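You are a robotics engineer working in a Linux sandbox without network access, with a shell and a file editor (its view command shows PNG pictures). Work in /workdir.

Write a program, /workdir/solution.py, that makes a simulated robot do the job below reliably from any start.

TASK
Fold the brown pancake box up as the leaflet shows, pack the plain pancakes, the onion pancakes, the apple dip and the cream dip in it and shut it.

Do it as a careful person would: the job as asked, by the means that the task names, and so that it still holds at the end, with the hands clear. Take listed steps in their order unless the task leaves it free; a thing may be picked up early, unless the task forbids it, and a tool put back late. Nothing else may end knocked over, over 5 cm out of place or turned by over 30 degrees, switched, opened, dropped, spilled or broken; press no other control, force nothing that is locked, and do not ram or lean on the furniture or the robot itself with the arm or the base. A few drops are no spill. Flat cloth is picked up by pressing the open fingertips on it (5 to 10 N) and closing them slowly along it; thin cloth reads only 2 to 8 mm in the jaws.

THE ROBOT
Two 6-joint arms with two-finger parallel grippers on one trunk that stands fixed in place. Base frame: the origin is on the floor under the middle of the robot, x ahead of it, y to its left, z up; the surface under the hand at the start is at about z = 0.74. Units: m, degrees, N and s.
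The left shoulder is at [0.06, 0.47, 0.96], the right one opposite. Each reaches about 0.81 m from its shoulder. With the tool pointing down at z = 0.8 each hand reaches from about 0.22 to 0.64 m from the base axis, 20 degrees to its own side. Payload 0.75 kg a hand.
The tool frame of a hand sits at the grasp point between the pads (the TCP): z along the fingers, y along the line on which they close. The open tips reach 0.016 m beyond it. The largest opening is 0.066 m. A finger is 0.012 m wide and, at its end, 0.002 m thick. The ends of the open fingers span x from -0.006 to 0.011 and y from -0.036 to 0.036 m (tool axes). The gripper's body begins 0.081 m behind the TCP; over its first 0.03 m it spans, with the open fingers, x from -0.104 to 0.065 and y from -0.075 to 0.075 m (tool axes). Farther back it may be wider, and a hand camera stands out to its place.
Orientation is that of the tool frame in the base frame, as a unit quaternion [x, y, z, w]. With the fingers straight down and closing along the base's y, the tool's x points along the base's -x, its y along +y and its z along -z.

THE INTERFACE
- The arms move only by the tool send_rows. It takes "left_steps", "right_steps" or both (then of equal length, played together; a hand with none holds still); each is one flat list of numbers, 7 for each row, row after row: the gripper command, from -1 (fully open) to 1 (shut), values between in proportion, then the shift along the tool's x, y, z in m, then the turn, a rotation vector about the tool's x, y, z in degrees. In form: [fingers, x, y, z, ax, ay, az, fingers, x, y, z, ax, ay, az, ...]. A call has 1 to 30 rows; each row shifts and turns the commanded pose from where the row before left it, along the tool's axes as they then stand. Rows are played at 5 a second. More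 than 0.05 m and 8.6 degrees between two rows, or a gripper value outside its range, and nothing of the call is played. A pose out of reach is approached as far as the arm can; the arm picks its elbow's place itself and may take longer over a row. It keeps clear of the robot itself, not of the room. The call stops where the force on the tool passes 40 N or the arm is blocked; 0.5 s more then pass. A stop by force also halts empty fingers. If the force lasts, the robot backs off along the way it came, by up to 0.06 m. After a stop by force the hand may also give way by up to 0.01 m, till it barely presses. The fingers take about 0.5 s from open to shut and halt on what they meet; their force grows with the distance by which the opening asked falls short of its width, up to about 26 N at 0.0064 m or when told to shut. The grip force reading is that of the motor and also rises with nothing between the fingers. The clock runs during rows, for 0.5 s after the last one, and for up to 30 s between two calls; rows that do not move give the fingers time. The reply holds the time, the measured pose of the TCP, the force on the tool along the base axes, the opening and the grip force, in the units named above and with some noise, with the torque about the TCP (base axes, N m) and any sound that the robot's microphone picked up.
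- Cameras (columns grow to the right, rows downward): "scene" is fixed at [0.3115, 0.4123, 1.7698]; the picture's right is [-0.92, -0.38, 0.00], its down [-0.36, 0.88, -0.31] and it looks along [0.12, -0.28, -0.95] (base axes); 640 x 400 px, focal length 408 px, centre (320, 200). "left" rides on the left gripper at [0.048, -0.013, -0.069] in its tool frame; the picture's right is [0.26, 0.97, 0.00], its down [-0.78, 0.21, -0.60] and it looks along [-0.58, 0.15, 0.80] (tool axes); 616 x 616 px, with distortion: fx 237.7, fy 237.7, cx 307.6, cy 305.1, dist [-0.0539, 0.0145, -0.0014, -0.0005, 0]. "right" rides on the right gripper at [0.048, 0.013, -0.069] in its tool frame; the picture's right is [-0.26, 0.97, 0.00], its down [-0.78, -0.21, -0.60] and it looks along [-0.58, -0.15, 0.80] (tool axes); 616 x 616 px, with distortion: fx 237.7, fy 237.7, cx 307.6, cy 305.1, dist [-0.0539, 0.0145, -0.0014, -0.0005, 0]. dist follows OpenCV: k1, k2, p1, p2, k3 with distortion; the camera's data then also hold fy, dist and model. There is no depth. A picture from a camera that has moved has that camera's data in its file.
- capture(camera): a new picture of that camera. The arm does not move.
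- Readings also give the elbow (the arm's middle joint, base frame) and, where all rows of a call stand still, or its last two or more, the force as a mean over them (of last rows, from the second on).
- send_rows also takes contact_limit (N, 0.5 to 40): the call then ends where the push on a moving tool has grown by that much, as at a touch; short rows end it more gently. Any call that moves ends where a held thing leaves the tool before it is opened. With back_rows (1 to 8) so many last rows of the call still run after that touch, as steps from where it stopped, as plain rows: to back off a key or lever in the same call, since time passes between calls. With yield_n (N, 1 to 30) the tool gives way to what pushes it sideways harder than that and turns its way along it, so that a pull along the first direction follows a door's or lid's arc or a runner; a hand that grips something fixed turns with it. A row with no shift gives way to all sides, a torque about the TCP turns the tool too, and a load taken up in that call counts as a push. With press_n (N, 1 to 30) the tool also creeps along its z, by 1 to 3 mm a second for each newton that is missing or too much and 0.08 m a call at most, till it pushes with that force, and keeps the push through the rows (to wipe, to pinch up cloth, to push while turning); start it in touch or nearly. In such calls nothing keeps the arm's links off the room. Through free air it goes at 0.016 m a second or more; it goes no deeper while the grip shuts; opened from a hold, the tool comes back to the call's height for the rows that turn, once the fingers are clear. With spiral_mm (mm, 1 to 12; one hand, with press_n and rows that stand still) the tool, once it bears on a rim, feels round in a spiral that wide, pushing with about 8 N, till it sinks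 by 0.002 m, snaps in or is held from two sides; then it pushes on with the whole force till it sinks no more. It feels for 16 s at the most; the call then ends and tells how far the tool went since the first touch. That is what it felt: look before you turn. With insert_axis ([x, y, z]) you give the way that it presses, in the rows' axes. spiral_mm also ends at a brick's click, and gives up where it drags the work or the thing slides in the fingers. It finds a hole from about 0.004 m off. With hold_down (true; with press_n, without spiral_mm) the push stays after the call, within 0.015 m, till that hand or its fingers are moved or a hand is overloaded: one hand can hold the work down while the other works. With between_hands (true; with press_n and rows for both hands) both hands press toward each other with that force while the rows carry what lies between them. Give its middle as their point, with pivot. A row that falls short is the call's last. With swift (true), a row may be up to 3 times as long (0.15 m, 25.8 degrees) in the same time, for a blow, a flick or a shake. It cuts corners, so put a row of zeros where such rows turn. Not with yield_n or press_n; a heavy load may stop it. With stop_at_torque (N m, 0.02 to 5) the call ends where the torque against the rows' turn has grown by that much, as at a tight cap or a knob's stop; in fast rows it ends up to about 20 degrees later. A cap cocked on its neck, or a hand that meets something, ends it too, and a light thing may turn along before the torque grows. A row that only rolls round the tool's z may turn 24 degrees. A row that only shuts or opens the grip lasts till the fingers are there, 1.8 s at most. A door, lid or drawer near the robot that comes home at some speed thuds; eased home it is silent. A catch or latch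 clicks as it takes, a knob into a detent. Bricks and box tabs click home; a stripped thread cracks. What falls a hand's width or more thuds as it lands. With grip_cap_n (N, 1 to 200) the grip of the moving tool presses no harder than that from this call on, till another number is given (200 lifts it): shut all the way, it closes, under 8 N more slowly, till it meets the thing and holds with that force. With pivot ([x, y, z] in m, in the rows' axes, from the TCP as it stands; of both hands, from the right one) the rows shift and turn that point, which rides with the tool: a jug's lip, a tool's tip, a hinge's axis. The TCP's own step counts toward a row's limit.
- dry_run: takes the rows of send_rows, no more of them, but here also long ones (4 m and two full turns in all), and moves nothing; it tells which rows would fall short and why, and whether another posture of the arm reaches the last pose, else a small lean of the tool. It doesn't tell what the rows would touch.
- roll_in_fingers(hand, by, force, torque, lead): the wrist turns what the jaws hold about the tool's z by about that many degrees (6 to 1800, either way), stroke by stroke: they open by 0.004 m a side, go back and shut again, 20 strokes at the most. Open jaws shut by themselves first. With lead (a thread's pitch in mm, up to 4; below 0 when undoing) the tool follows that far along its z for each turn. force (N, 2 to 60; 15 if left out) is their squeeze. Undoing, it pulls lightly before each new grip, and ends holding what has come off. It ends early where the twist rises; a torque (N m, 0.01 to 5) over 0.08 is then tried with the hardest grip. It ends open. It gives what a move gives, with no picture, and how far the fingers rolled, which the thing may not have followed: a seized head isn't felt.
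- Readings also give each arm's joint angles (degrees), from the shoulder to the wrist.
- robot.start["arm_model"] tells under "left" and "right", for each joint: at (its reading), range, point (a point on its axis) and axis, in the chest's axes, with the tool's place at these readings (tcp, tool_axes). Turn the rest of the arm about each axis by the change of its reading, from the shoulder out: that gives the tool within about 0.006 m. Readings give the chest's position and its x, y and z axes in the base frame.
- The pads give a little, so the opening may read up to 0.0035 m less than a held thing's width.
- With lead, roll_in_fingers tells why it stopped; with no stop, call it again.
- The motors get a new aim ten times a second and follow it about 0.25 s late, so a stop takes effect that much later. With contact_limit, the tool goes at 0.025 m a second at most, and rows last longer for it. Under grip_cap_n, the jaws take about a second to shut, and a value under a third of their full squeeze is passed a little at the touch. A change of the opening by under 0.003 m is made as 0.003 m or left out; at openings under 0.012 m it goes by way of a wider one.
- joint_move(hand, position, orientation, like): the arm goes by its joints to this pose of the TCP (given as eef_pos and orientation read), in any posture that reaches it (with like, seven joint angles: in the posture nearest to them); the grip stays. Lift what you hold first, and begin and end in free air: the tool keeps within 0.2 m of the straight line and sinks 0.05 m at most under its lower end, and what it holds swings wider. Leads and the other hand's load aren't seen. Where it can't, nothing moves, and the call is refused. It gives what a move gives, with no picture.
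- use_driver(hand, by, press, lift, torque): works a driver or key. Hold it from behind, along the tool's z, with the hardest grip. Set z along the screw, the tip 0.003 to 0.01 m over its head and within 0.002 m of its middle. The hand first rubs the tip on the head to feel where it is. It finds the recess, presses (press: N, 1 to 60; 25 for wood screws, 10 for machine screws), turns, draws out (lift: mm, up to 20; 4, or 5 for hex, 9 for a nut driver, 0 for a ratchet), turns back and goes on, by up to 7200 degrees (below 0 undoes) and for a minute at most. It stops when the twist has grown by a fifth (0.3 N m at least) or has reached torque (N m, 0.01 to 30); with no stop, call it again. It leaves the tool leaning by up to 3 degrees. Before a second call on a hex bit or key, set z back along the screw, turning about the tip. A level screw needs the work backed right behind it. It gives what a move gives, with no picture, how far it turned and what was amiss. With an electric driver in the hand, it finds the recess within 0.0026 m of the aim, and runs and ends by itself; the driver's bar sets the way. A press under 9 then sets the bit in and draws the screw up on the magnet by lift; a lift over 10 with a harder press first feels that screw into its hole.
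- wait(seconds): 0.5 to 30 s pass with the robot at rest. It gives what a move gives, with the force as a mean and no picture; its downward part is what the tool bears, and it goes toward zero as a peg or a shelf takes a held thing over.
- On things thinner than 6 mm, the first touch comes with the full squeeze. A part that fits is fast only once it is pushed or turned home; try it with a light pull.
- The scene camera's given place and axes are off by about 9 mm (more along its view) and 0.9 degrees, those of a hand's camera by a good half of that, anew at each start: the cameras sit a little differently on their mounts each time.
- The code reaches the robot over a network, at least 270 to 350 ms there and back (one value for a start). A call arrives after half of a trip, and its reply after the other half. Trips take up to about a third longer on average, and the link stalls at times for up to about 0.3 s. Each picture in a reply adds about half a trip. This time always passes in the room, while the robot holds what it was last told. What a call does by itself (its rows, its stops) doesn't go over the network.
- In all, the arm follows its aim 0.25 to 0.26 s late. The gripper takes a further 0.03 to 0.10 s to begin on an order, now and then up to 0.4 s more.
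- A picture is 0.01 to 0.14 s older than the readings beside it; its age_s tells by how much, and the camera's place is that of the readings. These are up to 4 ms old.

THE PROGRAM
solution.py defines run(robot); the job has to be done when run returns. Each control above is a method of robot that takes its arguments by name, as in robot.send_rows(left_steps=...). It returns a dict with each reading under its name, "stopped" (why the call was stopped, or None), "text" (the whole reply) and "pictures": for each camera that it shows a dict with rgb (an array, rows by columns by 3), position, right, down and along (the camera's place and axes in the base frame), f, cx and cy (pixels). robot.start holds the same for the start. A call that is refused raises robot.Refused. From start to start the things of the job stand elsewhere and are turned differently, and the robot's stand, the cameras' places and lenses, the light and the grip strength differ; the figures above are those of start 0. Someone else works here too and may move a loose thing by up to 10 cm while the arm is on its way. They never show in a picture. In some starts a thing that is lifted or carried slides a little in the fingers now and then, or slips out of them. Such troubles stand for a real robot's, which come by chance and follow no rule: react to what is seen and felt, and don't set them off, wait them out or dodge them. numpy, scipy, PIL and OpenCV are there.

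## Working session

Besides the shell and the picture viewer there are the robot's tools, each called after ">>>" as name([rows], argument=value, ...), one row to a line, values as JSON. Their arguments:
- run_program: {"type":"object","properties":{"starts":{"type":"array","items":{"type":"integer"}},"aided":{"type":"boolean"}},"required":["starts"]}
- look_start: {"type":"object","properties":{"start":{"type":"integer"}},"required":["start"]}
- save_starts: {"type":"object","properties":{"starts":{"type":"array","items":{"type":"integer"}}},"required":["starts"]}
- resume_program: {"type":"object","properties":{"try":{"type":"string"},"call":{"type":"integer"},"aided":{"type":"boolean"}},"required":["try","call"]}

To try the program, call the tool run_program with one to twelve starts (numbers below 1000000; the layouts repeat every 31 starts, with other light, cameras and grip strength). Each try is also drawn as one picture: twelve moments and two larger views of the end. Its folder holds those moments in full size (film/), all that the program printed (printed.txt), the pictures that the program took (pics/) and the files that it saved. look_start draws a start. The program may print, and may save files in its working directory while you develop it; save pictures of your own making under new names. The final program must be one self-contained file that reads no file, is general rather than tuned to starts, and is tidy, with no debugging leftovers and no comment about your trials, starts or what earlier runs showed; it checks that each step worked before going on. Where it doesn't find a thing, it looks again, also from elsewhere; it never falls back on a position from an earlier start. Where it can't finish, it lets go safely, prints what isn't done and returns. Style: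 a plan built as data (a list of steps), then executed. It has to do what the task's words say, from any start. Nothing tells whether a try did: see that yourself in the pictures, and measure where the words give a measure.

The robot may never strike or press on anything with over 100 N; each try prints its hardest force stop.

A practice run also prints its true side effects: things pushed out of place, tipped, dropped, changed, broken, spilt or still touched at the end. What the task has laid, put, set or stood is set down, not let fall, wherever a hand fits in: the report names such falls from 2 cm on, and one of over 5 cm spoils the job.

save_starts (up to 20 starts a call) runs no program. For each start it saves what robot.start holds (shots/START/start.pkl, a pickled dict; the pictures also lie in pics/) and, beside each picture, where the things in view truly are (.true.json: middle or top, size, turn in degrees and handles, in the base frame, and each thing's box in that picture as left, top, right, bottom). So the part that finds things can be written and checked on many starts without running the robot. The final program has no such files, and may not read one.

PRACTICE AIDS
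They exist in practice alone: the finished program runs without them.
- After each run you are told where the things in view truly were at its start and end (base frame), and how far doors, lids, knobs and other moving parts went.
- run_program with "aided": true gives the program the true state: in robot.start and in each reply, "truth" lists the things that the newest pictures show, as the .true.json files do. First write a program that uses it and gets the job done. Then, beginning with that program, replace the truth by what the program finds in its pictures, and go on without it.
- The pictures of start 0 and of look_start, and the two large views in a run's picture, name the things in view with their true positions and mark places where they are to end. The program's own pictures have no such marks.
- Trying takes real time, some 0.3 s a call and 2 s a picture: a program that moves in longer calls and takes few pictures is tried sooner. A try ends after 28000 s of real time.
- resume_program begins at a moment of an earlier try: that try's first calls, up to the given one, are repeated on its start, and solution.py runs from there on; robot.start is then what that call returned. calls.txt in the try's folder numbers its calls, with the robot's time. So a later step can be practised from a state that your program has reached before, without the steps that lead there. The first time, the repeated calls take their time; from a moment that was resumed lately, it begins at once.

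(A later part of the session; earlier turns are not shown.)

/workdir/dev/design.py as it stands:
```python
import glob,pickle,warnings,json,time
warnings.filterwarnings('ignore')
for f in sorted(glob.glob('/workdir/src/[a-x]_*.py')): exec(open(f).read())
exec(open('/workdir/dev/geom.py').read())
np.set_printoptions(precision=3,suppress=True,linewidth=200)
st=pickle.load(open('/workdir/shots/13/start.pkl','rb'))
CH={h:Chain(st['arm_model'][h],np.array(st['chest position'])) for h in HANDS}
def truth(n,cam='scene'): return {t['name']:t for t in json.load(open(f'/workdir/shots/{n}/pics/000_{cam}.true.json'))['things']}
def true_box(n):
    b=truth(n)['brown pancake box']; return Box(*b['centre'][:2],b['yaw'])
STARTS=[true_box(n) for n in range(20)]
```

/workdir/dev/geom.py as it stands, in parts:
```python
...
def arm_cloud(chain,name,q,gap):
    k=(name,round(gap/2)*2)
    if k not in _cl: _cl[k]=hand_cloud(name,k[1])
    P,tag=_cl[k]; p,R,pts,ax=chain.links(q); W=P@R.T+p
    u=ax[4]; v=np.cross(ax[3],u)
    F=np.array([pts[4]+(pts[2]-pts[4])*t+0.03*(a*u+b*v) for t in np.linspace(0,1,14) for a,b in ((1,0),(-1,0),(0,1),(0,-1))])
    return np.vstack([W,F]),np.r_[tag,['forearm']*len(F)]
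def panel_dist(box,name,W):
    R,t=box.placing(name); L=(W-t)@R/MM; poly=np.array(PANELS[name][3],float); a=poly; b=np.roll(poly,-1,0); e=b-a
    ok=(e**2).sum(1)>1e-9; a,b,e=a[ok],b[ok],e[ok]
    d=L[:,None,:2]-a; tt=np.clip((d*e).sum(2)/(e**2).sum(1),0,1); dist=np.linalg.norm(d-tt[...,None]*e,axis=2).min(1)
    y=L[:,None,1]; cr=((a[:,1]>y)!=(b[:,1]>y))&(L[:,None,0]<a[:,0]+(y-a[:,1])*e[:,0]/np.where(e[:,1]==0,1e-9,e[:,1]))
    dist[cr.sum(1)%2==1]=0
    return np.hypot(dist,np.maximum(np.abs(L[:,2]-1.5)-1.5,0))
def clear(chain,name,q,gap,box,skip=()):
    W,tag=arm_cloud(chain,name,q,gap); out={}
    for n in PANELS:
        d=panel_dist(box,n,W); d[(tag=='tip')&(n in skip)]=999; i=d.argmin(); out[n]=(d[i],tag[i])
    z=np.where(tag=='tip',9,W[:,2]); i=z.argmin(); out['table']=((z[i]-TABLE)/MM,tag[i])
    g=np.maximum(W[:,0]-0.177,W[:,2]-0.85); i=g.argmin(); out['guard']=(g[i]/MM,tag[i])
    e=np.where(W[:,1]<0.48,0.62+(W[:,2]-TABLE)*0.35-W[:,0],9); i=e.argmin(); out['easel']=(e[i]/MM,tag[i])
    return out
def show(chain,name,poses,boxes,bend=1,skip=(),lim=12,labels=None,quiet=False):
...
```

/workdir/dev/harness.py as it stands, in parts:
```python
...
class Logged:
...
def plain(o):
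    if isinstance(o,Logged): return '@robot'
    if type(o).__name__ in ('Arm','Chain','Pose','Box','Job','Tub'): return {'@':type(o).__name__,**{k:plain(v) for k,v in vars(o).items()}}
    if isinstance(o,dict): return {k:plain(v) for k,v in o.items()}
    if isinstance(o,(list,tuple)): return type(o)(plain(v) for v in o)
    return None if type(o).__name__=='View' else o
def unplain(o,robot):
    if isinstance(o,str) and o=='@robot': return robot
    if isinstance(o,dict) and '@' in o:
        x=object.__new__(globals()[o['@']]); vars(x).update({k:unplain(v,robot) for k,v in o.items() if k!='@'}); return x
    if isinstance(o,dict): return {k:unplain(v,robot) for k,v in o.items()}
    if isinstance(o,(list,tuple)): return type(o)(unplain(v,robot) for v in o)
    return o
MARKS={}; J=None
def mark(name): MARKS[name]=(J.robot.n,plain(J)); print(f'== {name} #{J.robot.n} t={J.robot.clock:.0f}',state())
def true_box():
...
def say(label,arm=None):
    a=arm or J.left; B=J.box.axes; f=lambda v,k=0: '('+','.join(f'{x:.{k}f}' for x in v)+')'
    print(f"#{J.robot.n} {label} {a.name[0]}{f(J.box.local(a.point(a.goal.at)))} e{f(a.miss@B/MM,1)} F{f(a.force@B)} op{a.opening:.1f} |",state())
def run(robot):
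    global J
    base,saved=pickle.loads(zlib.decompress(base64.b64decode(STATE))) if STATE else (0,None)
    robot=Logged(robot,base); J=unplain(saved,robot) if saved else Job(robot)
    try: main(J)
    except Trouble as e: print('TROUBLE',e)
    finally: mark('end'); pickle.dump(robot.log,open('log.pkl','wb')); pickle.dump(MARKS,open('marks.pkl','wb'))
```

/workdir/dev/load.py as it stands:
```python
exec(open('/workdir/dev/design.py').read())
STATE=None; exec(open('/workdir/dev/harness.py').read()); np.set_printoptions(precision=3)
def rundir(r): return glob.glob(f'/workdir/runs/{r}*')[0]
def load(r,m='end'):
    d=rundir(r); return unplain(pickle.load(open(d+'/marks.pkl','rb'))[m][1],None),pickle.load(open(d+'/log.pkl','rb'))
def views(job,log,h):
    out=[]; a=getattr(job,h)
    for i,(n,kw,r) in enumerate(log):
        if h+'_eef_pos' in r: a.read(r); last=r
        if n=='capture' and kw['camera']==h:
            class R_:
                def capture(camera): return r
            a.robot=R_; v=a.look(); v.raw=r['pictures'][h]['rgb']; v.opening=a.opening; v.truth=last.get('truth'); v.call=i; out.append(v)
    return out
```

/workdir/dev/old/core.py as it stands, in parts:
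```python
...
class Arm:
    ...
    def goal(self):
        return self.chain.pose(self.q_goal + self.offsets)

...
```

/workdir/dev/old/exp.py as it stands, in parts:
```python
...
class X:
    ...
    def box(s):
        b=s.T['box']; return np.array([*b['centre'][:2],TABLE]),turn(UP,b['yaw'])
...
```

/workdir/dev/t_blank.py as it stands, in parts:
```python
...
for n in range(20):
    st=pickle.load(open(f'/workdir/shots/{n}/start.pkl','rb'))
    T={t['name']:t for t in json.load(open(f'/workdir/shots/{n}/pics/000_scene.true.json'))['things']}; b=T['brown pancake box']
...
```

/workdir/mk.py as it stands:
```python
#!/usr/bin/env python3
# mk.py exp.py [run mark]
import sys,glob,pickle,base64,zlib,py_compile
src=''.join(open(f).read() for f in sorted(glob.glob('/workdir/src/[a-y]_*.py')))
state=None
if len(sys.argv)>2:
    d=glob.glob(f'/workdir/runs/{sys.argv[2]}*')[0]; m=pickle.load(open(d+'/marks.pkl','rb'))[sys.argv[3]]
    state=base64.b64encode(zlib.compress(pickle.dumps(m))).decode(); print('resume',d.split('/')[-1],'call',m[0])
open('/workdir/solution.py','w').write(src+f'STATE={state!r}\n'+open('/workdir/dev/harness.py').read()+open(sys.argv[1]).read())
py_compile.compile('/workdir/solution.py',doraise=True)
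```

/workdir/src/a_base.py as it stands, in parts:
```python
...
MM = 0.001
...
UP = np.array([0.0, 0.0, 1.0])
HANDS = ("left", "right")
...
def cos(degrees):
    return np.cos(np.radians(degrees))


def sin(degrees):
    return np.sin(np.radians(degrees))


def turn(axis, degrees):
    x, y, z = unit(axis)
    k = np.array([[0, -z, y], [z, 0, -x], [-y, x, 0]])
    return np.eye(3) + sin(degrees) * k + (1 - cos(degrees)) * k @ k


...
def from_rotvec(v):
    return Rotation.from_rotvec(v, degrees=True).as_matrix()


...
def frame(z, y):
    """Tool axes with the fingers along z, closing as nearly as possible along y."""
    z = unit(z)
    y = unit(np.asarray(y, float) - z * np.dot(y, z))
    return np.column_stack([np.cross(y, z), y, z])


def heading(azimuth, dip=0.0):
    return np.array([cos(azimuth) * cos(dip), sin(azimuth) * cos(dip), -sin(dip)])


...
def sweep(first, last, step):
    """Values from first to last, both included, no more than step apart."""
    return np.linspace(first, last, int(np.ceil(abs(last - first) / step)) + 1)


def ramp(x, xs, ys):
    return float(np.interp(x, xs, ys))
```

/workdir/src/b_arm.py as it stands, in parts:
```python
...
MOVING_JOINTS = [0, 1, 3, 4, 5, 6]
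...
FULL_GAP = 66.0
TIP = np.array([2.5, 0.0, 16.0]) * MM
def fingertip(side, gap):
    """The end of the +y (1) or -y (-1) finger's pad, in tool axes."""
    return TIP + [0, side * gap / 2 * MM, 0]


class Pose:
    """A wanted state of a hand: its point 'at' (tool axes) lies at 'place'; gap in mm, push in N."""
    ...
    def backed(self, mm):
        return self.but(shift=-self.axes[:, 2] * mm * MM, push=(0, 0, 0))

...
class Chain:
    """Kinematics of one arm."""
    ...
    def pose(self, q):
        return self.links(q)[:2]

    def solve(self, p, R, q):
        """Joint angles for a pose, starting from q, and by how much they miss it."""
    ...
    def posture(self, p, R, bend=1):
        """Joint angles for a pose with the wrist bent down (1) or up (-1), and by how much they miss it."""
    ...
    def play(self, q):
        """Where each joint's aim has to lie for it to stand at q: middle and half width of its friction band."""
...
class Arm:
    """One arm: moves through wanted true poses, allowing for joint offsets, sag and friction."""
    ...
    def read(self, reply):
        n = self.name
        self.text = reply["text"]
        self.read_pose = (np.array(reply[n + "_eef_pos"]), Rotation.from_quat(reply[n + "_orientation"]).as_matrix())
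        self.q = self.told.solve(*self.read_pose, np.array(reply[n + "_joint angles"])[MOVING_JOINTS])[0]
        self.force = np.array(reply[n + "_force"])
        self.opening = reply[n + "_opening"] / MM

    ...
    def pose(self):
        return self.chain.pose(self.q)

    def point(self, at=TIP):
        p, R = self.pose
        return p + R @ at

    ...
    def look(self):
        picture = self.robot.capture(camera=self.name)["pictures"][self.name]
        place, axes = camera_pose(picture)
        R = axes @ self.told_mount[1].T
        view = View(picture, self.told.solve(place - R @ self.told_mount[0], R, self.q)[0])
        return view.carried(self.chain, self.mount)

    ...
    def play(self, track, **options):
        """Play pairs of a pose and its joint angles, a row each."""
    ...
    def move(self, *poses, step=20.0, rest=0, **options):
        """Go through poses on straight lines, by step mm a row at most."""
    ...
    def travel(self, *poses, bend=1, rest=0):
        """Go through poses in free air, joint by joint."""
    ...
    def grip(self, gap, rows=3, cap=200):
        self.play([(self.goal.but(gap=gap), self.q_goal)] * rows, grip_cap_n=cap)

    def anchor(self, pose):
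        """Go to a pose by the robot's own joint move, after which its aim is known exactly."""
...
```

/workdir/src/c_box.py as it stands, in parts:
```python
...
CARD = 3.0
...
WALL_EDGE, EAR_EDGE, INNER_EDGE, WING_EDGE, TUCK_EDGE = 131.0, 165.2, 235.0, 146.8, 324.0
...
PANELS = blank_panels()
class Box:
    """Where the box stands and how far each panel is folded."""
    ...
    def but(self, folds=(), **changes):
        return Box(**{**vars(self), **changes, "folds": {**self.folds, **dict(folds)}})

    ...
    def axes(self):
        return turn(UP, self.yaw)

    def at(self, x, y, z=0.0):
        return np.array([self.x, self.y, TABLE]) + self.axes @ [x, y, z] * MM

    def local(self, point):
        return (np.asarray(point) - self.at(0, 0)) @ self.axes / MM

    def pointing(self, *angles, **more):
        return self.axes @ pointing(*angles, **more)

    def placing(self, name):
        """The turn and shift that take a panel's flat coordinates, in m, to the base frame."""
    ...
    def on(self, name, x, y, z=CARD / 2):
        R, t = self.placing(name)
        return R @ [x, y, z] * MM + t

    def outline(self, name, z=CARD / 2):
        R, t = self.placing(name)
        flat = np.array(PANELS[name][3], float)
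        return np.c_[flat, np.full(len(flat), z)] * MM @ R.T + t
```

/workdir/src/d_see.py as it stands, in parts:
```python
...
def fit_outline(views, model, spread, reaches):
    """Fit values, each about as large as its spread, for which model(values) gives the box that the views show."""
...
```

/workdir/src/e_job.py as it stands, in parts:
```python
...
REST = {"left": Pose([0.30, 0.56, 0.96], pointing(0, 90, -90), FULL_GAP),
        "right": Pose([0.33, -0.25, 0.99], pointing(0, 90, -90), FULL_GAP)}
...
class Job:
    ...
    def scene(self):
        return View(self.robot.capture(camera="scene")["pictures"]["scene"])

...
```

```bash
cd /workdir && python3 - <<'E'
s=open('src/c_box.py').read()
s=s.replace('''    def outline(self, name, z=CARD / 2):''','''    def carry(self, name, pose):
        """A pose given in a panel's flat coordinates, as it lies with the panel folded."""
        R, t = self.placing(name)
        return pose.but(place=R @ pose.place + t, axes=R @ pose.axes)

    def toward(self, other, step=8.0, degrees=4.0):
        """States on the way to another, this one left out."""
        angles = [other.yaw - self.yaw] + [other.folds[name] - self.folds[name] for name in PANELS]
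        n = max(1, int(np.ceil(max(np.hypot(other.x - self.x, other.y - self.y) / (step * MM),
                                   np.abs(angles).max() / degrees))))
        return [Box(self.x + (other.x - self.x) * k, self.y + (other.y - self.y) * k, self.yaw + angles[0] * k,
                    {name: self.folds[name] + angle * k for name, angle in zip(PANELS, angles[1:])})
                for k in np.arange(1, n + 1) / n]

    def outline(self, name, z=CARD / 2):''')
open('src/c_box.py','w').write(s)
E
cat > ex/lib.py <<'E'
def pinch(j,name,edge,az,angle,gap=60,side=1,lean=0,N=10,over=3):
    a=j.left; inw=heading(az); E=np.array([*edge,0])*MM
    ax=frame(-UP,inw*side)@turn([0,1,0],lean); L=fingertip(-side,gap)+[-np.sign(lean)*5*MM,0,0]
    tilt=lambda t: turn(np.cross(UP,inw),-t)@ax
    P=lambda d,z,t,**k: j.box.carry('floor',Pose(E+inw*d*MM+UP*z*MM,tilt(t),gap,L,**k))
    a.travel(P(-8,50,8)); a.move(P(-8,3,8),step=8); a.move(P(-6,0,8),P(over,0,8),P(over,0,3),step=2); say('in')
    a.move(P(over,0,3,push=-UP*N),rest=1); a.grip(0,5,cap=5); say('pinched')
    c=j.box.at(0,0)+j.box.axes@inw*over*MM; j.box=j.box.but(x=c[0],y=c[1])
    flat=Pose(E,tilt(3),0,L,-UP*N); end=j.box.but({name:angle})
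    a.move(*[b.carry(name,flat) for b in j.box.toward(end,degrees=3)]); say('raised')
    a.play([(a.goal.but(gap=66,push=-UP*5),a.q_goal)]*3,grip_cap_n=200)
    a.move(a.goal.backed(30).but(shift=UP*0.01),step=6); j.box=j.box.but({name:0.572*(angle-12.6)}); say('off')
def hold_pose(x,y,az,roll=0,gap=0,push=(0,0,0)):
    return Pose(np.array([x,y,CARD/2])*MM,pointing(az,0,roll),gap,np.array([2.5,0,6])*MM,push)
def grab(j,name,flat,box,gap=40,back=50):
    a=j.left; p=box.carry(name,flat).but(gap=gap)
    a.travel(p.backed(back).but(shift=UP*0.04)); a.move(p.backed(back),p,step=8); say('around'); a.grip(0,4); j.box=box; say('gripped')
def follow(j,name,flat,end,push=4,label=None):
    j.left.move(*[b.carry(name,flat).but(push=-UP*push) for b in j.box.toward(end)]); j.box=end; say(label or 'moved')
E
cat > /tmp/t6.py <<'E'
exec(open('/workdir/dev/design.py').read()); exec(open('/workdir/ex/lib.py').read())
n='left back ear'
b=Box(0.34,0.30,-90)
for roll in (0,180):
  for az in (-25,-40):
    fl=hold_pose(-152,108,az,roll); S=[(0,40),(10,38),(25,25),(45,5),(60,0),(90,0),(120,0),(135,0),(145,0)]
    B=[b.but({'back wall':t,n:al}) for t,al in S]; print(roll,az)
    show(CH['left'],'left',[x.carry(n,fl) for x in B],B,skip=[n],labels=[t for t,_ in S])
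E
python3 /tmp/t6.py
```

```text
0 -25
    0 q [-13  51  83  35  90 140]  
   10 q [-15  46  91  38  83 130]  
   25 q [-19  47  95  45  83 106]  
   45 q [-22  54  90  49  92  77]  table:-13(d405)
   60 q [-22  52  93  49  90  60]  table:-22(d405)
   90 q [-26  44 109  56  79  24]  table:-11(d405)
  120 q [-31  44 120  67  74 -16]  left inner:8(rail) table:-22(d405)
  135 q [-33  46 123  72  76 -38]  left inner:0(rail) table:-25(d405)
  145 q [-34  49 124  75  78 -51]  left outer:9(tip) left rim:7(tip) left inner:0(finger) table:-31(rail)
0 -40
    0 q [-10  60  68  29 106 145]  table:11(rail)
   10 q [-11  53  78  29  97 135]  
   25 q [-15  50  85  34  92 113]  
   45 q [-17  53  85  38  93  83]  table:9(rail)
   60 q [-18  48  92  39  86  66]  table:11(d405)
   90 q [-22  36 114  51  66  31]  
  120 q [-28  34 130  74  59 -18]  table:11(d405)
  135 q [-32  38 135  85  63 -45]  left inner:0(rail) table:1(rail)
  145 q [-34  43 136  90  68 -61]  left outer:11(tip) left rim:11(tip) left inner:1(rail) table:-18(rail)
180 -25
    0 q [-13  52  82  35  91 -39]  
   10 q [-15  46  90  38  84 -50]  
   25 q [-19  47  94  45  83 -74]  
   45 q [ -21   54   89   49   93 -102]  table:-4(rail)
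   60 q [ -22   52   93   49   91 -119]  table:12(rail)
   90 q [ -26   44  109   56   79 -155]  
  120 q [ -30   43  121   68   74 -175] MISS 0.075 left inner:4(cam) table:-0(cam)
  135 q [ -33   46  124   73   75 -175] MISS 0.150 left inner:0(cam) table:-11(cam)
  145 q [ -34   49  125   75   77 -175] MISS 0.198 left outer:10(tip) left rim:10(tip) left inner:1(cam) table:-20(cam)
180 -40
    0 q [-10  60  67  29 107 -35]  table:9(rail)
   10 q [-11  53  77  30  97 -44]  
   25 q [-14  51  84  34  92 -66]  
   45 q [-17  52  85  38  93 -96]  table:12(rail)
   60 q [ -18   47   92   39   86 -113]  
   90 q [ -22   35  114   51   66 -148]  
  120 q [ -28   33  131   75   59 -175] MISS 0.081 
  135 q [ -31   37  136   86   63 -175] MISS 0.174 left inner:2(cam) table:5(cam)
  145 q [ -34   43  137   91   68 -175] MISS 0.232 left outer:11(tip) left rim:12(tip) left inner:0(cam) table:-8(cam)
```

```bash
cd /workdir && cat ex/lib.py > ex/a.py && cat >> ex/a.py <<'E'
def main(j):
    n='left back ear'; a=j.left
    pinch(j,n,(-EAR_EDGE,94),0,55,side=-1); mark('pinched')
    fl=hold_pose(-150,106,-40)
    grab(j,n,fl,j.box.but({n:42}),back=40); mark('gripped')
    follow(j,n,fl,j.box.but(x=0.335,y=0.30,yaw=-90),push=1,label='carried')
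    for t,al in [(10,38),(25,25),(45,5),(60,0),(90,0),(110,0),(130,0),(90,0),(70,0)]:
        follow(j,n,fl,j.box.but({'back wall':t,n:al}),label=f'{t},{al}')
    a.grip(40); say('open'); a.move(a.goal.backed(60)); a.look(); j.scene(); say('off')
E
./mk.py ex/a.py 020_start13 found
```

```text
resume 020_start13 call 33
```

>>> resume_program(try="020_start13", call=33, aided=true)

```text
start 13: the program ran to its end; ended at 143 s after 25 calls; force stops 0; side effects: none; picture: runs/022_start13/film.png
truly, at the start (base frame, m): brown pancake box middle [0.341, 0.166, 0.741], turned -86.0 degrees; plain pancakes middle [0.478, -0.209, 0.757], turned 86.0 degrees; brown pancake box inside top [0.345, 0.166, 0.743], turned -86.0 degrees; onion pancakes middle [0.578, -0.133, 0.757], turned 86.0 degrees; apple dip middle [0.483, -0.127, 0.757], turned 86.0 degrees; cream dip middle [0.573, -0.215, 0.757], turned 86.0 degrees; brown pancake box right front ear middle [0.251, 0.028, 0.741], turned to -0.0 degrees (shut 90.0, open 0.0); brown pancake box front wall middle [0.241, 0.159, 0.741], turned to 0.0 degrees (shut 90.0, open 0.0); brown pancake box right outer wall middle [0.35, 0.031, 0.741], turned to 0.0 degrees (shut 90.0, open 0.0); brown pancake box right wall top middle [0.352, -0.004, 0.741], turned to 0.0 degrees (shut 90.0, open 0.0); small red tray middle [0.528, -0.171, 0.746], turned 86.0 degrees; brown pancake box right inner wall middle [0.355, -0.038, 0.741], turned to 0.0 degrees (shut 90.0, open 0.0); brown pancake box right back ear middle [0.449, 0.042, 0.741], turned to 0.0 degrees (shut 90.0, open 0.0); brown pancake box back wall middle [0.441, 0.172, 0.741], turned to -0.0 degrees (shut 90.0, open 0.0); brown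 pancake box left front ear middle [0.233, 0.29, 0.741], turned to -0.0 degrees (shut 90.0, open 0.0); brown pancake box left outer wall middle [0.332, 0.3, 0.741], turned to 0.0 degrees (shut 90.0, open 0.0)
truly, at the end (base frame, m): brown pancake box middle [0.338, 0.292, 0.741], turned -91.0 degrees; plain pancakes middle [0.478, -0.209, 0.757], turned 86.0 degrees; brown pancake box inside top [0.342, 0.292, 0.743], turned -91.0 degrees; onion pancakes middle [0.578, -0.133, 0.757], turned 86.0 degrees; apple dip middle [0.483, -0.127, 0.757], turned 86.0 degrees; cream dip middle [0.573, -0.215, 0.757], turned 86.0 degrees; brown pancake box left back ear middle [0.424, 0.42, 0.769], turned to 6.5 degrees (shut 90.0, open 0.0); brown pancake box left lid wing middle [0.483, 0.404, 0.852], turned to 0.0 degrees (shut 90.0, open 0.0); brown pancake box left inner wall middle [0.343, 0.496, 0.742], turned to -0.0 degrees (shut 90.0, open 0.0); brown pancake box left wall top middle [0.342, 0.462, 0.742], turned to 0.1 degrees (shut 90.0, open 0.0); brown pancake box left outer wall middle [0.342, 0.427, 0.742], turned to 0.4 degrees (shut 90.0, open 0.0); brown pancake box back wall middle [0.425, 0.29, 0.768], turned to 56.9 degrees (shut 90.0, open 0.0); brown pancake box lid middle [0.479, 0.288, 0.851], turned to -0.1 degrees (shut 90.0, open 0.0); brown pancake box left front ear middle [0.242, 0.425, 0.743], turned to 1.3 degrees (shut 90.0, open 0.0); brown pancake box tuck flap middle [0.531, 0.287, 0.93], turned to -0.0 degrees (shut 90.0, open 0.0); brown pancake box front wall middle [0.238, 0.294, 0.742], turned to 1.1 degrees (shut 90.0, open 0.0)
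truly, parts that move: brown pancake box right front ear turns from 90 (shut) to 0 (open) degrees: -0 at the start, -0 to -0 on the way, -0 at the end; brown pancake box front wall turns from 90 (shut) to 0 (open) degrees: 0 at the start, 0 to 1.3 on the way, 1.1 at the end; brown pancake box right outer wall turns from 90 (shut) to 0 (open) degrees: 0 at the start, 0 to 0 on the way, 0 at the end; brown pancake box right wall top turns from 90 (shut) to 0 (open) degrees: 0 at the start, 0 to 0 on the way, 0 at the end; brown pancake box right inner wall turns from 90 (shut) to 0 (open) degrees: 0 at the start, 0 to 0 on the way, 0 at the end; brown pancake box right back ear turns from 90 (shut) to 0 (open) degrees: 0 at the start, 0 to 0 on the way, 0 at the end; brown pancake box back wall turns from 90 (shut) to 0 (open) degrees: -0 at the start, -0 to 128 on the way, 56.9 at the end; brown pancake box left front ear turns from 90 (shut) to 0 (open) degrees: -0 at the start, -0 to 1.9 on the way, 1.3 at the end
#36 in l(-161,94,1) e(1.0,-0.2,0.6) F(-5,-8,3) op60.1 | d(9,5,-0) 
#38 pinched l(-162,92,-2) e(0.2,-1.6,-1.8) F(1,2,11) op58.7 | d(9,5,-0) 
#39 raised l(-139,93,52) e(-0.3,-1.0,-1.9) F(-7,-6,11) op58.2 | d(6,5,-0) lbe=54
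#41 off l(-116,93,82) e(-1.0,-1.1,-0.7) F(1,2,-7) op65.9 | d(6,5,-1) lbe=23
== pinched #41 t=107 d(6,5,-1) lbe=23
#43 around l(-136,106,32) e(1.1,-0.3,-2.7) F(1,14,-8) op40.0 | d(8,3,-0) lbe=23
#44 gripped l(-134,106,34) e(3.1,-0.1,-1.2) F(1,7,0) op2.2 | d(12,3,-0) lbe=39
== gripped #44 t=117 d(12,3,-0) lbe=39
#45 carried l(-136,105,34) e(1.4,-1.0,-0.9) F(3,-12,6) op2.1 | d(10,5,0) lbe=41
#46 10,38 l(-139,97,37) e(0.3,-2.8,-1.7) F(-3,13,-5) op2.2 | d(9,3,0) lbe=37 bw=8
#47 25,25 l(-146,92,33) e(-0.7,-1.9,-3.7) F(-4,12,-6) op2.8 | d(9,3,1) lbe=23 bw=19
#48 45,5 l(-149,89,28) e(0.7,-2.7,-2.8) F(4,-9,6) op3.6 | d(8,-3,-1) tilt1 lbe=2 bw=35
#49 60,0 l(-149,86,31) e(1.1,-1.9,-2.7) F(-3,11,-7) op3.5 | d(7,-5,-2) tilt1 lbe=-2 bw=51
#50 90,0 l(-149,68,38) e(0.7,-1.5,-0.4) F(-3,7,-1) op3.4 | d(7,-5,-2) lbe=-4 bw=82
#51 110,0 l(-151,54,36) e(-1.1,-2.6,0.0) F(-4,4,-3) op2.5 | d(7,-0,-1) tilt2 lbe=-2 low=2 bw=106 lfe=2
#52 130,0 l(-150,43,30) e(0.1,-2.3,0.2) F(-1,1,8) op2.2 | d(9,2,-2) tilt2 lbe=-2 low=2 lfe=2 bw=128
#53 90,0 l(-149,66,38) e(0.6,-2.6,-0.9) F(3,-6,6) op2.1 | d(8,3,-2) tilt1 bw=89
#54 70,0 l(-149,79,35) e(0.7,-2.6,-1.0) F(2,-8,6) op2.1 | d(8,3,-1) tilt2 low=2 bw=69 lfe=2
#55 open l(-150,79,34) e(0.1,-2.7,-2.4) F(1,-4,2) op40.0 | d(8,3,-1) lbe=6 bw=57
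#58 off l(-195,92,73) e(1.4,-3.2,0.0) F(0,1,-7) op40.0 | d(8,3,-1) lbe=6 bw=57
== end #58 t=142 d(8,3,-1) lbe=6 bw=57
```

```bash
cd /workdir && cat > /tmp/t6.py <<'E'
exec(open('/workdir/dev/design.py').read()); exec(open('/workdir/ex/lib.py').read())
n='left back ear'; ch=CH['left']
def marg(poses,boxes,skip=(n,)):
    q=None; w=[]
    for p,b in zip(poses,boxes):
        q,m=ch.posture(p.tcp,p.axes) if q is None else ch.solve(p.tcp,p.axes,q); c=clear(ch,'left',q,p.gap,b,skip)
        w.append((-m*1e3,min((q-ch.limits[:,0]).min(),(ch.limits[:,1]-q).min()),abs(q[4]),q[2],c['guard'][0],c['easel'][0]))
    return np.array(w).min(0).round().astype(int)
for i,b in enumerate(STARTS+[Box(.4,.3,-125),Box(.3,.16,-125),Box(.3,.2,-55),Box(.45,.34,-70)]):
    E=np.array([-EAR_EDGE,94,0])*MM; out=[]
    for side in (-1,1):
        fl=Pose(E,frame(-UP,heading(0)*side),30,fingertip(-side,60)); B=[b.but({n:t}) for t in range(0,56,11)]
        out.append(marg([x.carry(n,fl) for x in B],B))
    for az in (0,-25,-40):
        B=[b.but({n:42})]*2; p=B[0].carry(n,hold_pose(-150,106,az,gap=40)); out.append(marg([p.backed(40),p],B))
    print(i,(b.x,b.y,b.yaw),*out)
E
python3 /tmp/t6.py
```

```text
0 (0.316, 0.241, -58.0) [  0  26  25  99  88 155] [  0  26  24 100  44 204] [  0  25  47 151   2 286] [  0  39  60 130  48 276] [  0  32  73 117  77 228]
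1 (0.343, 0.303, -124.0) [  0  26  44  95 137  62] [-194    0   43   96  134   85] [  0  14  89  61 190  30] [-226    0  126    2  179   28] [-144    0  126    6  176   20]
2 (0.328, 0.255, -89.0) [  0  23  36  93 151 118] [  0   8  36  94 136 163] [  0  35  60 113 145 149] [  0  24  83  86 189 107] [  0  13  99  68 183  72]
3 (0.397, 0.256, -79.0) [  0  16  42  76 165  55] [  0  15  41  77 165 106] [  0  33  57 109 162 124] [  0  21  83  80 191  83] [  0   9 101  58 175  52]
4 (0.337, 0.255, -106.0) [  0  22  43  91 141  87] [-200    0   42   92  138  117] [  0  25  72  90 196  85] [  0   9  99  55 183  34] [-95   0 118  20 173 -10]
5 (0.386, 0.268, -78.0) [  0  18  40  81 171  67] [  0  14  39  82 163 118] [  0  34  57 112 146 160] [  0  22  82  84 188 100] [  0  11  99  64 181  74]
6 (0.304, 0.177, -73.0) [  0  20  31  87 117 152] [  0  21  31  87  68 207] [  0  36  46 140  39 239] [  0  35  64 118 103 199] [  0  28  78 103 138 163]
7 (0.345, 0.21, -85.0) [  0  18  39  81 152 103] [  0  18  38  82 142 150] [  0  36  55 116 141 148] [  0  24  79  89 193 102] [  0  14  96  70 187  70]
8 (0.349, 0.262, -79.0) [  0  22  35  90 161 103] [  0  15  35  91 129 154] [  0  37  55 120 114 184] [  0  26  78  94 176 132] [  0  17  94  77 184 103]
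9 (0.449, 0.344, -56.0) [  0  15  40  74 180  25] [  0  15  39  75 172  71] [   0   36   52  118  104 9000] [   0   25   76   92  161 9000] [   0   16   93   73  169 9000]
10 (0.309, 0.284, -107.0) [  0  27  39 102 130 113] [-216    0   38  103  126  143] [  0  28  72  95 190 110] [  0  14  96  65 188  60] [  0   1 113  42 167  -9]
11 (0.35, 0.166, -55.0) [  0  17  31  79 111 126] [  0  18  30  80  71 170] [  0  24  43 150  17 261] [  0  39  55 133  65 229] [  0  30  68 119  97 205]
12 (0.397, 0.232, -76.0) [  0  14  41  72 165  58] [  0  14  40  73 162 110] [  0  35  53 114 147 133] [  0  23  78  87 189  93] [  0  13  96  67 183  58]
13 (0.341, 0.166, -86.0) [  0  14  40  72 143 106] [  0  14  40  73 140 153] [  0  36  52 117 143 148] [  0  24  77  90 193 102] [  0  14  94  71 187  52]
14 (0.439, 0.222, -56.0) [  0   9  39  61 167  35] [  0   9  39  62 162  81] [  0  41  43 130  94 169] [  0  27  64 108 160 135] [  0  20  80  92 182 112]
15 (0.382, 0.226, -58.0) [  0  18  33  80 154  89] [  0  18  32  81 110 138] [  0  37  45 139  46 220] [  0  33  63 118 114 184] [  0  26  77 103 143 161]
16 (0.336, 0.235, -92.0) [  0  21  39  87 147 110] [  0   8  38  88 145 151] [  0  33  60 109 165 131] [  0  21  85  80 197  83] [  0   9 102  60 181  43]
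17 (0.369, 0.235, -69.0) [  0  18  35  82 164  90] [  0  19  34  83 123 147] [  0  40  49 129  84 192] [  0  30  70 105 150 151] [  0  22  86  89 182 124]
18 (0.329, 0.253, -112.0) [  0  23  44  92 133  86] [-197    0   43   94  134  114] [  0  23  75  84 193  75] [  0   5 103  47 169   3] [-286    0  126    2  179   34]
19 (0.376, 0.162, -65.0) [  0  12  37  67 153  87] [  0  12  36  68 120 142] [  0  41  43 134  72 202] [  0  29  63 113 139 161] [  0  22  78  97 171 130]
20 (0.4, 0.3, -125) [  0  21  50  77 156   4] [-163    0   50   78  153   28] [-88   0 103  28 179 -20] [-138    0  126    2  178   25] [-170    0  126    2  176   24]
21 (0.3, 0.16, -125) [  0  17  50  78 102 104] [-175    0   49   80  103  128] [  0  18  78  73 189  70] [-307    0  126    2  165   76] [-197    0  126   10  160   60]
22 (0.3, 0.2, -55) [  0  25  24  98  61 176] [  0  25  23  98  21 220] [  0  16  47 159 -14 311] [  0  36  55 141  18 279] [  0  35  67 128  47 256]
23 (0.45, 0.34, -70) [  0  13  45  71 182   8] [  0  11  44  72 183  65] [   0   29   61  101  168 9000] [   0   16   89   68  179 9000] [  -4    0  108   40  148 9000]
```

```bash
cd /workdir
cat > src/f_fold.py <<'E'
# ---------------------------------------------------------------- folding

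BENCH = Box(0.385, 0.29, -80)  # where the box is worked on
PAD = np.array([2.5, 0.0, 6.0]) * MM


def sprung(angle):
    """Where a crease comes to rest after it has been bent so far."""
    return 0.572 * max(angle - 12.6, 0)


def flat(x, y, z=0.0):
    return np.array([x, y, z]) * MM


class Folder(Job):
    def steer(self, way, **options):
        """Lead the left hand through pairs of the box's state and the hand's pose."""
        self.left.move(*[pose for _, pose in way], **options)
        self.box = way[-1][0]

    def lead(self, panel, grasp, *states):
        """Take the box through these states by a panel that the left hand holds."""
        way = [(self.box, None)]
        for state in states:
            way += [(box, box.carry(panel, grasp)) for box in way[-1][0].toward(state)]
        self.steer(way[1:])

    def locate(self, *panels, views=None, spread=8):
        """Look where the box stands and how far these panels are folded."""
        old = self.box

        def model(x):
            return old.but({p: old.folds[p] + a for p, a in zip(panels, x[3:])},
                           x=old.x + x[0] * MM, y=old.y + x[1] * MM, yaw=old.yaw + x[2])

        x, doubt, good = fit_outline(views or [self.left.look()], model, [spread, spread, spread / 2] + [8] * len(panels),
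                                     (30, 20, 12, 6, 3))
        self.box = model(x)
        print("locate", x, doubt, len(good), {p: round(self.box.folds[p]) for p in panels})

    def pinch_up(self, panel, edge, azimuth, side, angle=55):
        """Raise a flat flap between one fingertip at its edge and one pressed on its face."""
        arm, inward, gap, shove = self.left, heading(azimuth), 60, 3

        def grasp(depth, height, tilt, push=0):
            axes = turn(np.cross(inward, UP), tilt) @ frame(-UP, inward * side)
            return Pose(flat(*edge, height) + inward * depth * MM, axes, gap, fingertip(-side, gap), -UP * push)

        def pose(*values):
            return self.box.carry("floor", grasp(*values))

        arm.travel(pose(-8, 50, 8))
        arm.move(pose(-8, 3, 8), step=10)
        arm.move(pose(-6, 0, 8), pose(shove, 0, 8), pose(shove, 0, 3), pose(shove, 0, 3, 10), step=2.5, rest=1)
        arm.grip(0, rows=5, cap=5)
        self.box = self.box.shifted(*inward[:2] * shove)
        say("pinched")
        self.lead(panel, grasp(0, 0, 3, 10).but(gap=0), self.box.but({panel: angle}))
        say("raised")
        arm.play([(arm.goal.but(gap=FULL_GAP, push=-UP * 5), arm.q_goal)] * 3, grip_cap_n=200)
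        self.box = self.box.but({panel: sprung(angle)})
        arm.move(arm.goal.backed(30).but(shift=UP * 0.01), step=8)

    def raise_back_wall(self):
        arm, ear = self.left, "left back ear"

        def grasp(slant, gap=0, push=0):
            return Pose(flat(-150, 106, CARD / 2), pointing(-slant, 0), gap, PAD, -UP * push)

        self.pinch_up(ear, (-EAR_EDGE, 94), 0, -1)
        slant = np.clip(self.box.yaw + 125, 0, 40)
        held = self.box.but({ear: 42})
        around = held.carry(ear, grasp(slant, 40))
        arm.travel(around.backed(40).but(shift=UP * 0.04))
        self.locate(ear)
        held = self.box.but({ear: 42})
        around = held.carry(ear, grasp(slant, 40))
        arm.move(around.backed(40), around, step=10)
        arm.grip(0, rows=4)
        self.box = held
        say("gripped")
        far = max(held.outline(name)[:, 0].max() for name in PANELS)
        turned = held.but(y=BENCH.y, yaw=BENCH.yaw)
        turned.x = min(BENCH.x, turned.x + far - turned.outline("tuck")[:, 0].max())
        self.lead(ear, grasp(slant, 0, 1), turned)
        if slant < 40:
            arm.grip(12)
            arm.move(turned.carry(ear, grasp(40, 12)))
            arm.grip(0)
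        say("turned")
        self.lead(ear, grasp(40, 0, 4), *[turned.but({"back wall": wall, ear: angle})
                                          for wall, angle in [(10, 38), (25, 25), (45, 5), (60, 0), (132, 0)]])
        say("bent")
        self.lead(ear, grasp(40, 0, 1), self.box.but({"back wall": 70}), self.box.but({"back wall": 70}, x=BENCH.x))
        arm.grip(40)
        self.box = self.box.but({"back wall": 60, ear: 6})
        arm.move(arm.goal.backed(60), arm.goal.backed(60).but(shift=UP * 0.08))
        say("released")

    def hold(self):
        """Press the flat right end of the box down with the right hand."""
        pose = Pose(self.box.at(200, 0, CARD), self.box.pointing(180, 58, 90), 60, TIP - flat(5, 0))
        self.right.travel(pose.backed(60).but(shift=UP * 0.06))
        self.right.move(pose.but(shift=UP * 0.005))
        self.right.move(pose, pose.but(push=-UP * 14), step=2.5, rest=1)
        say("hold", self.right)

    def unhold(self):
        pose = self.right.goal.but(push=(0, 0, 0))
        self.right.move(pose, pose.but(shift=UP * 0.02), step=7)
        self.right.move(pose.backed(60).but(shift=UP * 0.06))

    def push_over(self, panel, spot, keys, gap=0, at=TIP, step=4):
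        """Fold a panel with the fingertips on a spot of its outer face; keys: fold, azimuth, dip, roll."""
        folds, *angles = np.array(keys, float).T
        way = []
        for fold in sweep(folds[0], folds[-1], step):
            box = self.box.but({panel: fold})
            axes = box.pointing(*[np.interp(fold, folds, a) for a in angles])
            way.append((box, Pose(box.on(panel, *spot, 0), axes, gap, at)))
        return way

    def crease_back_wall(self):
        arm, wall = self.left, "back wall"
        way = self.push_over(wall, (-55, 121), [(45, -50, 18, -90), (65, -55, 18, -90), (110, -55, 45, -90), (168, -70, 70, -90)])
        first = way[0][1]
        arm.travel(first.backed(100).but(shift=self.box.axes @ flat(-80, -40, 60)))
        arm.move(first.backed(20).but(shift=self.box.axes @ flat(-100, 0, 0)), first)
        say("behind")
        for part in np.array_split(np.arange(len(way)), 4):
            self.steer([way[i] for i in part])
            say("pushed")
        self.steer([w for w in way[::-2] if w[0].folds[wall] > 75])
        self.box = self.box.but({wall: 87})
        arm.move(arm.goal.backed(15), arm.goal.backed(15).but(shift=self.box.axes @ flat(-140, 0, 30)))
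        say("off")

    def crease_front_wall(self):
        arm, wall = self.left, "front wall"
        way = []
        for fold in sweep(14, 170, 4):
            box = self.box.but({wall: fold})
            gap, dip = ramp(fold, [60, 110], [56, 16]), ramp(fold, [30, 60, 90, 130], [68, 80, 90, 72])
            depth = 8 * (fold < 90)
            pad = fingertip(-1, gap) - flat(0, 0, depth)
            way.append((box, Pose(box.on(wall, 40, -WALL_EDGE + 8 - depth, 0), box.pointing(90, dip), gap, pad)))
        first = way[0][1].but(shift=self.box.axes @ flat(0, -3))
        arm.travel(first.but(shift=UP * 0.1))
        arm.move(first, step=12)
        say("behind")
        for part in np.array_split(np.arange(len(way)), 5):
            self.steer([way[i] for i in part])
            say("pushed")
        self.steer([w for w in way[::-2] if w[0].folds[wall] > 85])
        self.box = self.box.but({wall: 90})
        arm.move(arm.goal.but(shift=self.box.axes @ flat(0, -4, 0)), arm.goal.but(shift=self.box.axes @ flat(0, -4, 60)))
        say("off")


E
python3 - <<'E'
s=open('/workdir/src/c_box.py').read()
s=s.replace('''    def local(self, point):''','''    def shifted(self, x, y):
        return self.but(x=self.at(x, y)[0], y=self.at(x, y)[1])

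    def local(self, point):''')
open('/workdir/src/c_box.py','w').write(s)
s=open('/workdir/dev/harness.py').read()
s=s.replace("('Arm','Chain','Pose','Box','Job','Tub')","('Arm','Chain','Pose','Box','Job','Folder','Packer','Tub')")
s=s.replace("x=object.__new__(globals()[o['@']])","x=object.__new__(TOP() if o['@'] in ('Job','Folder','Packer') else globals()[o['@']])")
s=s.replace("else Job(robot)","else TOP()(robot)").replace("MARKS={}; J=None","MARKS={}; J=None\ndef TOP(): return globals().get('Packer',Folder)")
open('/workdir/dev/harness.py','w').write(s)
E
cat > dev/mock.py <<'E'
# mock.py exp.py start | run mark : kinematic dry run with clearance checks (perception stubbed)
import sys,io,contextlib,os
ARGS=sys.argv[1:]
exec(open('/workdir/dev/load.py').read())
class Refused(Exception): pass
class Mock:
    Refused=Refused
    def __init__(s,start):
        s.start=start; s.st={k:v for k,v in start.items() if k!='truth'}; s.st['text']=''; s.ch={h:Chain(start['arm_model'][h],np.array(start['chest position'])) for h in HANDS}
        s.cmd={h:(np.array(s.st[h+'_eef_pos']),Rotation.from_quat(s.st[h+'_orientation']).as_matrix()) for h in HANDS}
        s.q={h:np.array(s.st[h+'_joint angles'])[MOVING_JOINTS] for h in HANDS}
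    def put(s,h,p,R,like=None):
        q,m=s.ch[h].solve(p,R,s.q[h] if like is None else like)
        if m>0.002: print('MOCK: out of reach',h,p,m,q.round(0))
        if like is None and np.abs(q-s.q[h]).max()>22: print('MOCK: joint jump',h,s.q[h].round(0),q.round(0))
        s.q[h]=q; s.cmd[h]=(p,R); a=getattr(J,h); qq=a.q_goal if like is None else q; p,R=s.ch[h].pose(qq)
        s.st[h+'_eef_pos']=list(p); s.st[h+'_orientation']=list(Rotation.from_matrix(R).as_quat()); s.st[h+'_joint angles']=list(np.insert(qq,2,0))
    def send_rows(s,**kw):
        for h in s.ch:
            if h+'_steps' in kw:
                rows=np.reshape(kw[h+'_steps'],(-1,7)); assert len(rows)<=30
                for r in rows:
                    assert np.linalg.norm(r[1:4])<=0.05 and np.linalg.norm(r[4:])<=8.6,r
                    p,R=s.cmd[h]; s.put(h,p+R@r[1:4],R@from_rotvec(r[4:])); s.st[h+'_opening']=max((1-r[0])*0.033,0.0022)
        s.st['clock']+=0.8+0.2*len(rows); return dict(s.st)
    def joint_move(s,hand,position,orientation,like=None):
        s.put(hand,np.array(position),Rotation.from_quat(orientation).as_matrix(),np.array(like)[MOVING_JOINTS]); return dict(s.st)
    def capture(s,camera): return dict(stopped=None,pictures=s.start['pictures'])
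    def wait(s,seconds): return dict(s.st)
from scipy.spatial import cKDTree
LIM=float(os.environ.get('LIM',8)); WAY=None
def check(arm,items):
    worst={}; Q=[]; other=J.right if arm is J.left else J.left; O=cKDTree(arm_cloud(other.chain,other.name,other.q_goal,other.goal.gap)[0])
    for k,(box,gap,q) in enumerate(items):
        Q.append(q); W,tag=arm_cloud(arm.chain,arm.name,q,gap); c={}
        if box is not None:
            for n in PANELS:
                d=panel_dist(box,n,W)
                if WAY is not None or k==0 or k==len(items)-1: d[tag=='tip']=99
                i=d.argmin(); c[n]=(d[i],tag[i])
            c.update({k_:v for k_,v in clear(arm.chain,arm.name,q,gap,box,PANELS).items() if k_ not in PANELS})
        d=O.query(W)[0]; c['arm']=(d.min()/MM-15,tag[d.argmin()])
        for n,v in c.items():
            if v[0]<worst.get(n,(LIM,))[0]: worst[n]=(*v,k)
    Q=np.array(Q); L=arm.chain.limits; m=min((Q-L[:,0]).min(),(L[:,1]-Q).min()); q5=np.abs(Q[:,4]).min()
    txt=' '.join(f'{n}:{v[0]:.0f}({v[1]}@{v[2]}/{len(items)})' for n,v in worst.items())+(f' LIMIT {m:.0f} {Q[np.minimum(Q-L[:,0],L[:,1]-Q).min(1).argmin()].round(0)}' if m<8 else '')+(f' Q5 {q5:.0f}' if q5<20 else '')+(f' ELBOW {Q[:,2].min():.0f}' if Q[:,2].min()<35 else '')
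    if txt:
        import traceback; fr=[f for f in traceback.extract_stack() if f.filename=='<string>' and f.name not in ('play','move','travel','steer','lead','check','play2','steer2','grip','<module>','main')]
        print('  !',arm.name[0],'/'.join(f'{f.name}:{f.lineno}' for f in fr[-2:]),txt)
_play=Arm.play; _steer=Folder.steer
def play2(self,track,**kw):
    if WAY is None: items=[(J.box,p.gap,q) for p,q in track]
    else:
        items=[]; k=0
        for p,q in track:
            items.append((WAY[min(k,len(WAY)-1)][0],p.gap,q))
            if k<len(WAY) and np.allclose(p.tcp,WAY[k][1].tcp,atol=1e-6) and np.allclose(p.axes,WAY[k][1].axes,atol=1e-6): k+=1
    if items: check(self,items)
    return _play(self,track,**kw)
def steer2(self,way,*a,**kw):
    global WAY
    WAY=way
    try: return _steer(self,way,*a,**kw)
    finally: WAY=None
Arm.play=play2; Folder.steer=steer2
exec(open('/workdir/dev/stubs.py').read())
def say(label,arm=None):
    if os.environ.get('V'): a=arm or J.left; print(label,a.q.round(0),J.box.local(a.point()).round(0))
def mark(name): print('==',name,'calls',J.robot.n,'t %.0f'%J.robot.clock)
exec(open(ARGS[0]).read())
if len(ARGS)==3 and '_' in ARGS[1]:
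    job,L=load(ARGS[1],ARGS[2]); n=int(ARGS[1].split('start')[1])%31; s0=pickle.load(open(f'/workdir/shots/{n}/start.pkl','rb')); m=Mock(s0); R_=Logged(m,0); J=job; J.robot=R_
    for h in HANDS:
        a=getattr(J,h); a.robot=R_; m.q[h]=a.q.copy(); m.put(h,*a.aim)
    todo=[None]
else: todo=ARGS[1:]
for n in todo:
    if n is not None:
        n=int(n); print('start',n); R_=Logged(Mock(pickle.load(open(f'/workdir/shots/{n}/start.pkl','rb'))),0); J=TOP()(R_); J.box=STARTS[n]
        for h in HANDS: getattr(J,h).anchor(REST[h])
    try: main(J)
    except Trouble as e:
        import traceback; print('TROUBLE',e,[f'{f.name}:{f.lineno}' for f in traceback.extract_tb(e.__traceback__)][2:])
    mark('end')
E
cat > dev/stubs.py <<'E'
Folder.locate=lambda *a,**k: None
Job.find_box=lambda s: None
E
cat > ex/b.py <<'E'
def main(j):
    j.raise_back_wall(); mark('back')
    j.left.travel(Pose(j.box.at(-60,-60,150),j.box.pointing(90,90,0),66)); j.locate('back wall')
    j.pinch_up('front wall',(40,-WALL_EDGE),90,1); j.left.move(j.left.goal.but(shift=UP*0.06)); j.left.travel(Pose(j.box.at(-60,-60,150),j.box.pointing(90,90,0),66))
    j.hold(); j.locate('back wall','front wall'); mark('held')
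    j.crease_back_wall(); mark('back2')
    j.crease_front_wall(); mark('front')
E
V=1 python3 dev/mock.py ex/b.py 13
```

```text
start 13
  ! l raise_back_wall:71/pinch_up:55 left back ear:0(tip@4/10) back wall:1(tip@6/10)
  ! l raise_back_wall:71/pinch_up:56 left back ear:0(tip@1/5)
pinched [ 23.  31. 109.   4.  39.  23.] [-135.   94.    2.]
raised [ 43.  55.  73. -33.  95.  57.] [-120.   94.   30.]
  ! l raise_back_wall:71/pinch_up:61 back wall:0(tip@1/3) left back ear:0(tip@1/3)
  ! l raise_back_wall:75 left back ear:4(tip@10/23)
  ! l raise_back_wall:79 left back ear:0(tip@5/8)
  ! l raise_back_wall:80 left back ear:5(tip@1/4)
gripped [  4.  54.  79.  41.  92. 154.] [-131.  100.   30.]
  ! l raise_back_wall:88 left back ear:4(tip@1/3)
  ! l raise_back_wall:90 left back ear:0(tip@1/3)
turned [-14.  52.  84.  32.  96. 145.] [-131.  100.   30.]
  ! l raise_back_wall:92 table:2(d405@33/34) left inner:2(rail@33/34)
bent [-33.  37. 145.  98.  62. -52.] [-142.   49.   24.]
  ! l raise_back_wall:95 table:5(d405@0/22)
released [-26.  30.  96.  43.  89.  69.] [-188.   93.  146.]
== back calls 21 t 50
  ! l pinch_up:55 front wall:0(tip@4/10) floor:0(tip@6/10)
  ! l pinch_up:56 front wall:0(tip@1/5)
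pinched [ 47.  23. 125.  -5.  30. -29.] [  40. -101.    2.]
raised [ 26.  47.  90.  28.  89. -66.] [ 40. -87.  28.]
  ! l pinch_up:61 floor:0(tip@1/3) front wall:1(tip@1/3)
  ! r hold:105  LIMIT 0 [ 50.  70.  35.  29.  57. 118.] ELBOW 35
TROUBLE the right arm does not reach [0.423 0.094 0.743] ['hold:106', 'move:203', 'joints:176', 'reached:172']
== end calls 33 t 81
```

```bash
cd /workdir && cat > /tmp/t7.py <<'E'
exec(open('/workdir/dev/design.py').read())
ch=CH['right']; print(ch.limits.T)
for z in (0.743,0.80):
  for dip in (90,75,62,55,50,45,40,35):
    out=[]
    for az in (60,100):
        best=None
        for d in np.arange(0.5,0.85,0.005):
            p=Pose([0.06+d*cos(60),-0.47+d*sin(60),z],pointing(az,dip,90),60); q,m=ch.posture(p.tcp,p.axes)
            if m<0.001 and q[1]<65 and q[2]>30: best=(round(d,3),q.round(0))
        out.append(best)
    print(z,dip,out)
E
python3 /tmp/t7.py
```

```text
[[-175. -104.    2. -175. -105. -175.]
 [ 175.   70.  178.  175.  126.  175.]]
0.743 90 [None, (np.float64(0.585), array([ 60.,  63.,  43.,   0.,  74., 140.]))]
0.743 75 [None, (np.float64(0.625), array([ 56.,  64.,  44.,  12.,  62., 132.]))]
0.743 62 [None, (np.float64(0.655), array([ 53.,  65.,  45.,  25.,  53., 121.]))]
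0.743 55 [(np.float64(0.525), array([ 60.,  37., 108., 175.,   0.,   5.])), (np.float64(0.665), array([ 52.,  65.,  47.,  35.,  48., 112.]))]
0.743 50 [None, (np.float64(0.665), array([ 51.,  64.,  52.,  44.,  44., 104.]))]
0.743 45 [(np.float64(0.635), array([ 60.,  50.,  85., 175.,   0.,   5.])), (np.float64(0.67), array([50., 64., 54., 53., 43., 95.]))]
0.743 40 [None, (np.float64(0.67), array([49., 64., 57., 63., 42., 85.]))]
0.743 35 [(np.float64(0.72), array([ 60.,  64.,  61., 173.,   0.,   6.])), (np.float64(0.665), array([48., 64., 61., 75., 42., 74.]))]
0.8 90 [None, (np.float64(0.595), array([ 60.,  63.,  32.,   0.,  85., 140.]))]
0.8 75 [None, (np.float64(0.635), array([ 56.,  63.,  35.,  11.,  72., 134.]))]
0.8 62 [None, (np.float64(0.665), array([ 54.,  63.,  37.,  23.,  61., 126.]))]
0.8 55 [None, (np.float64(0.68), array([ 52.,  64.,  38.,  31.,  57., 120.]))]
0.8 50 [None, (np.float64(0.685), array([ 51.,  63.,  42.,  38.,  53., 114.]))]
0.8 45 [(np.float64(0.595), array([ 60.,  37.,  98., 175.,   0.,   5.])), (np.float64(0.695), array([ 50.,  65.,  41.,  44.,  51., 108.]))]
0.8 40 [None, (np.float64(0.695), array([49., 64., 46., 54., 47., 99.]))]
0.8 35 [(np.float64(0.7), array([ 60.,  53.,  72.,   5.,   0., 175.])), (np.float64(0.7), array([48., 65., 47., 62., 47., 92.]))]
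```

```bash
cd /workdir && sed -i 's/pose = Pose(self.box.at(200, 0, CARD), self.box.pointing(180, 58, 90), 60, TIP - flat(5, 0))/pose = Pose(self.box.at(205, -22, CARD), self.box.pointing(165, 58, 90), 60, TIP - flat(5, 0))/' src/f_fold.py && python3 - <<'E'
s=open('/workdir/dev/mock.py').read()
s=s.replace("if WAY is not None or k==0 or k==len(items)-1: d[tag=='tip']=99","if not TRAVEL: d[tag=='tip']=99")
s=s.replace("Arm.play=play2;","TRAVEL=False; _travel=Arm.travel\ndef travel2(*a,**k):\n    global TRAVEL\n    TRAVEL=True\n    try: return _travel(*a,**k)\n    finally: TRAVEL=False\nArm.travel=travel2; Arm.play=play2;").replace("'play2',","'play2','travel2',")
open('/workdir/dev/mock.py','w').write(s)
E
V=1 python3 dev/mock.py ex/b.py 13
```

```text
start 13
pinched [ 23.  31. 109.   4.  39.  23.] [-135.   94.    2.]
raised [ 43.  55.  73. -33.  95.  57.] [-120.   94.   30.]
  ! l raise_back_wall:75 left back ear:4(tip@10/23)
gripped [  4.  54.  79.  41.  92. 154.] [-131.  100.   30.]
turned [-14.  52.  84.  32.  96. 145.] [-131.  100.   30.]
  ! l raise_back_wall:92 table:2(d405@33/34) left inner:2(rail@33/34)
bent [-33.  37. 145.  98.  62. -52.] [-142.   49.   24.]
  ! l raise_back_wall:95 table:5(d405@0/22)
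released [-26.  30.  96.  43.  89.  69.] [-188.   93.  146.]
== back calls 21 t 50
pinched [ 47.  23. 125.  -5.  30. -29.] [  40. -101.    2.]
raised [ 26.  47.  90.  28.  89. -66.] [ 40. -87.  28.]
hold [ 53.  59.  59.  27.  38. 130.] [201. -21.   6.]
== held calls 34 t 84
TROUBLE the left arm does not reach [0.491 0.508 0.868] ['crease_back_wall:128', 'travel2:69', 'travel:213', 'reached:172']
== end calls 34 t 84
```

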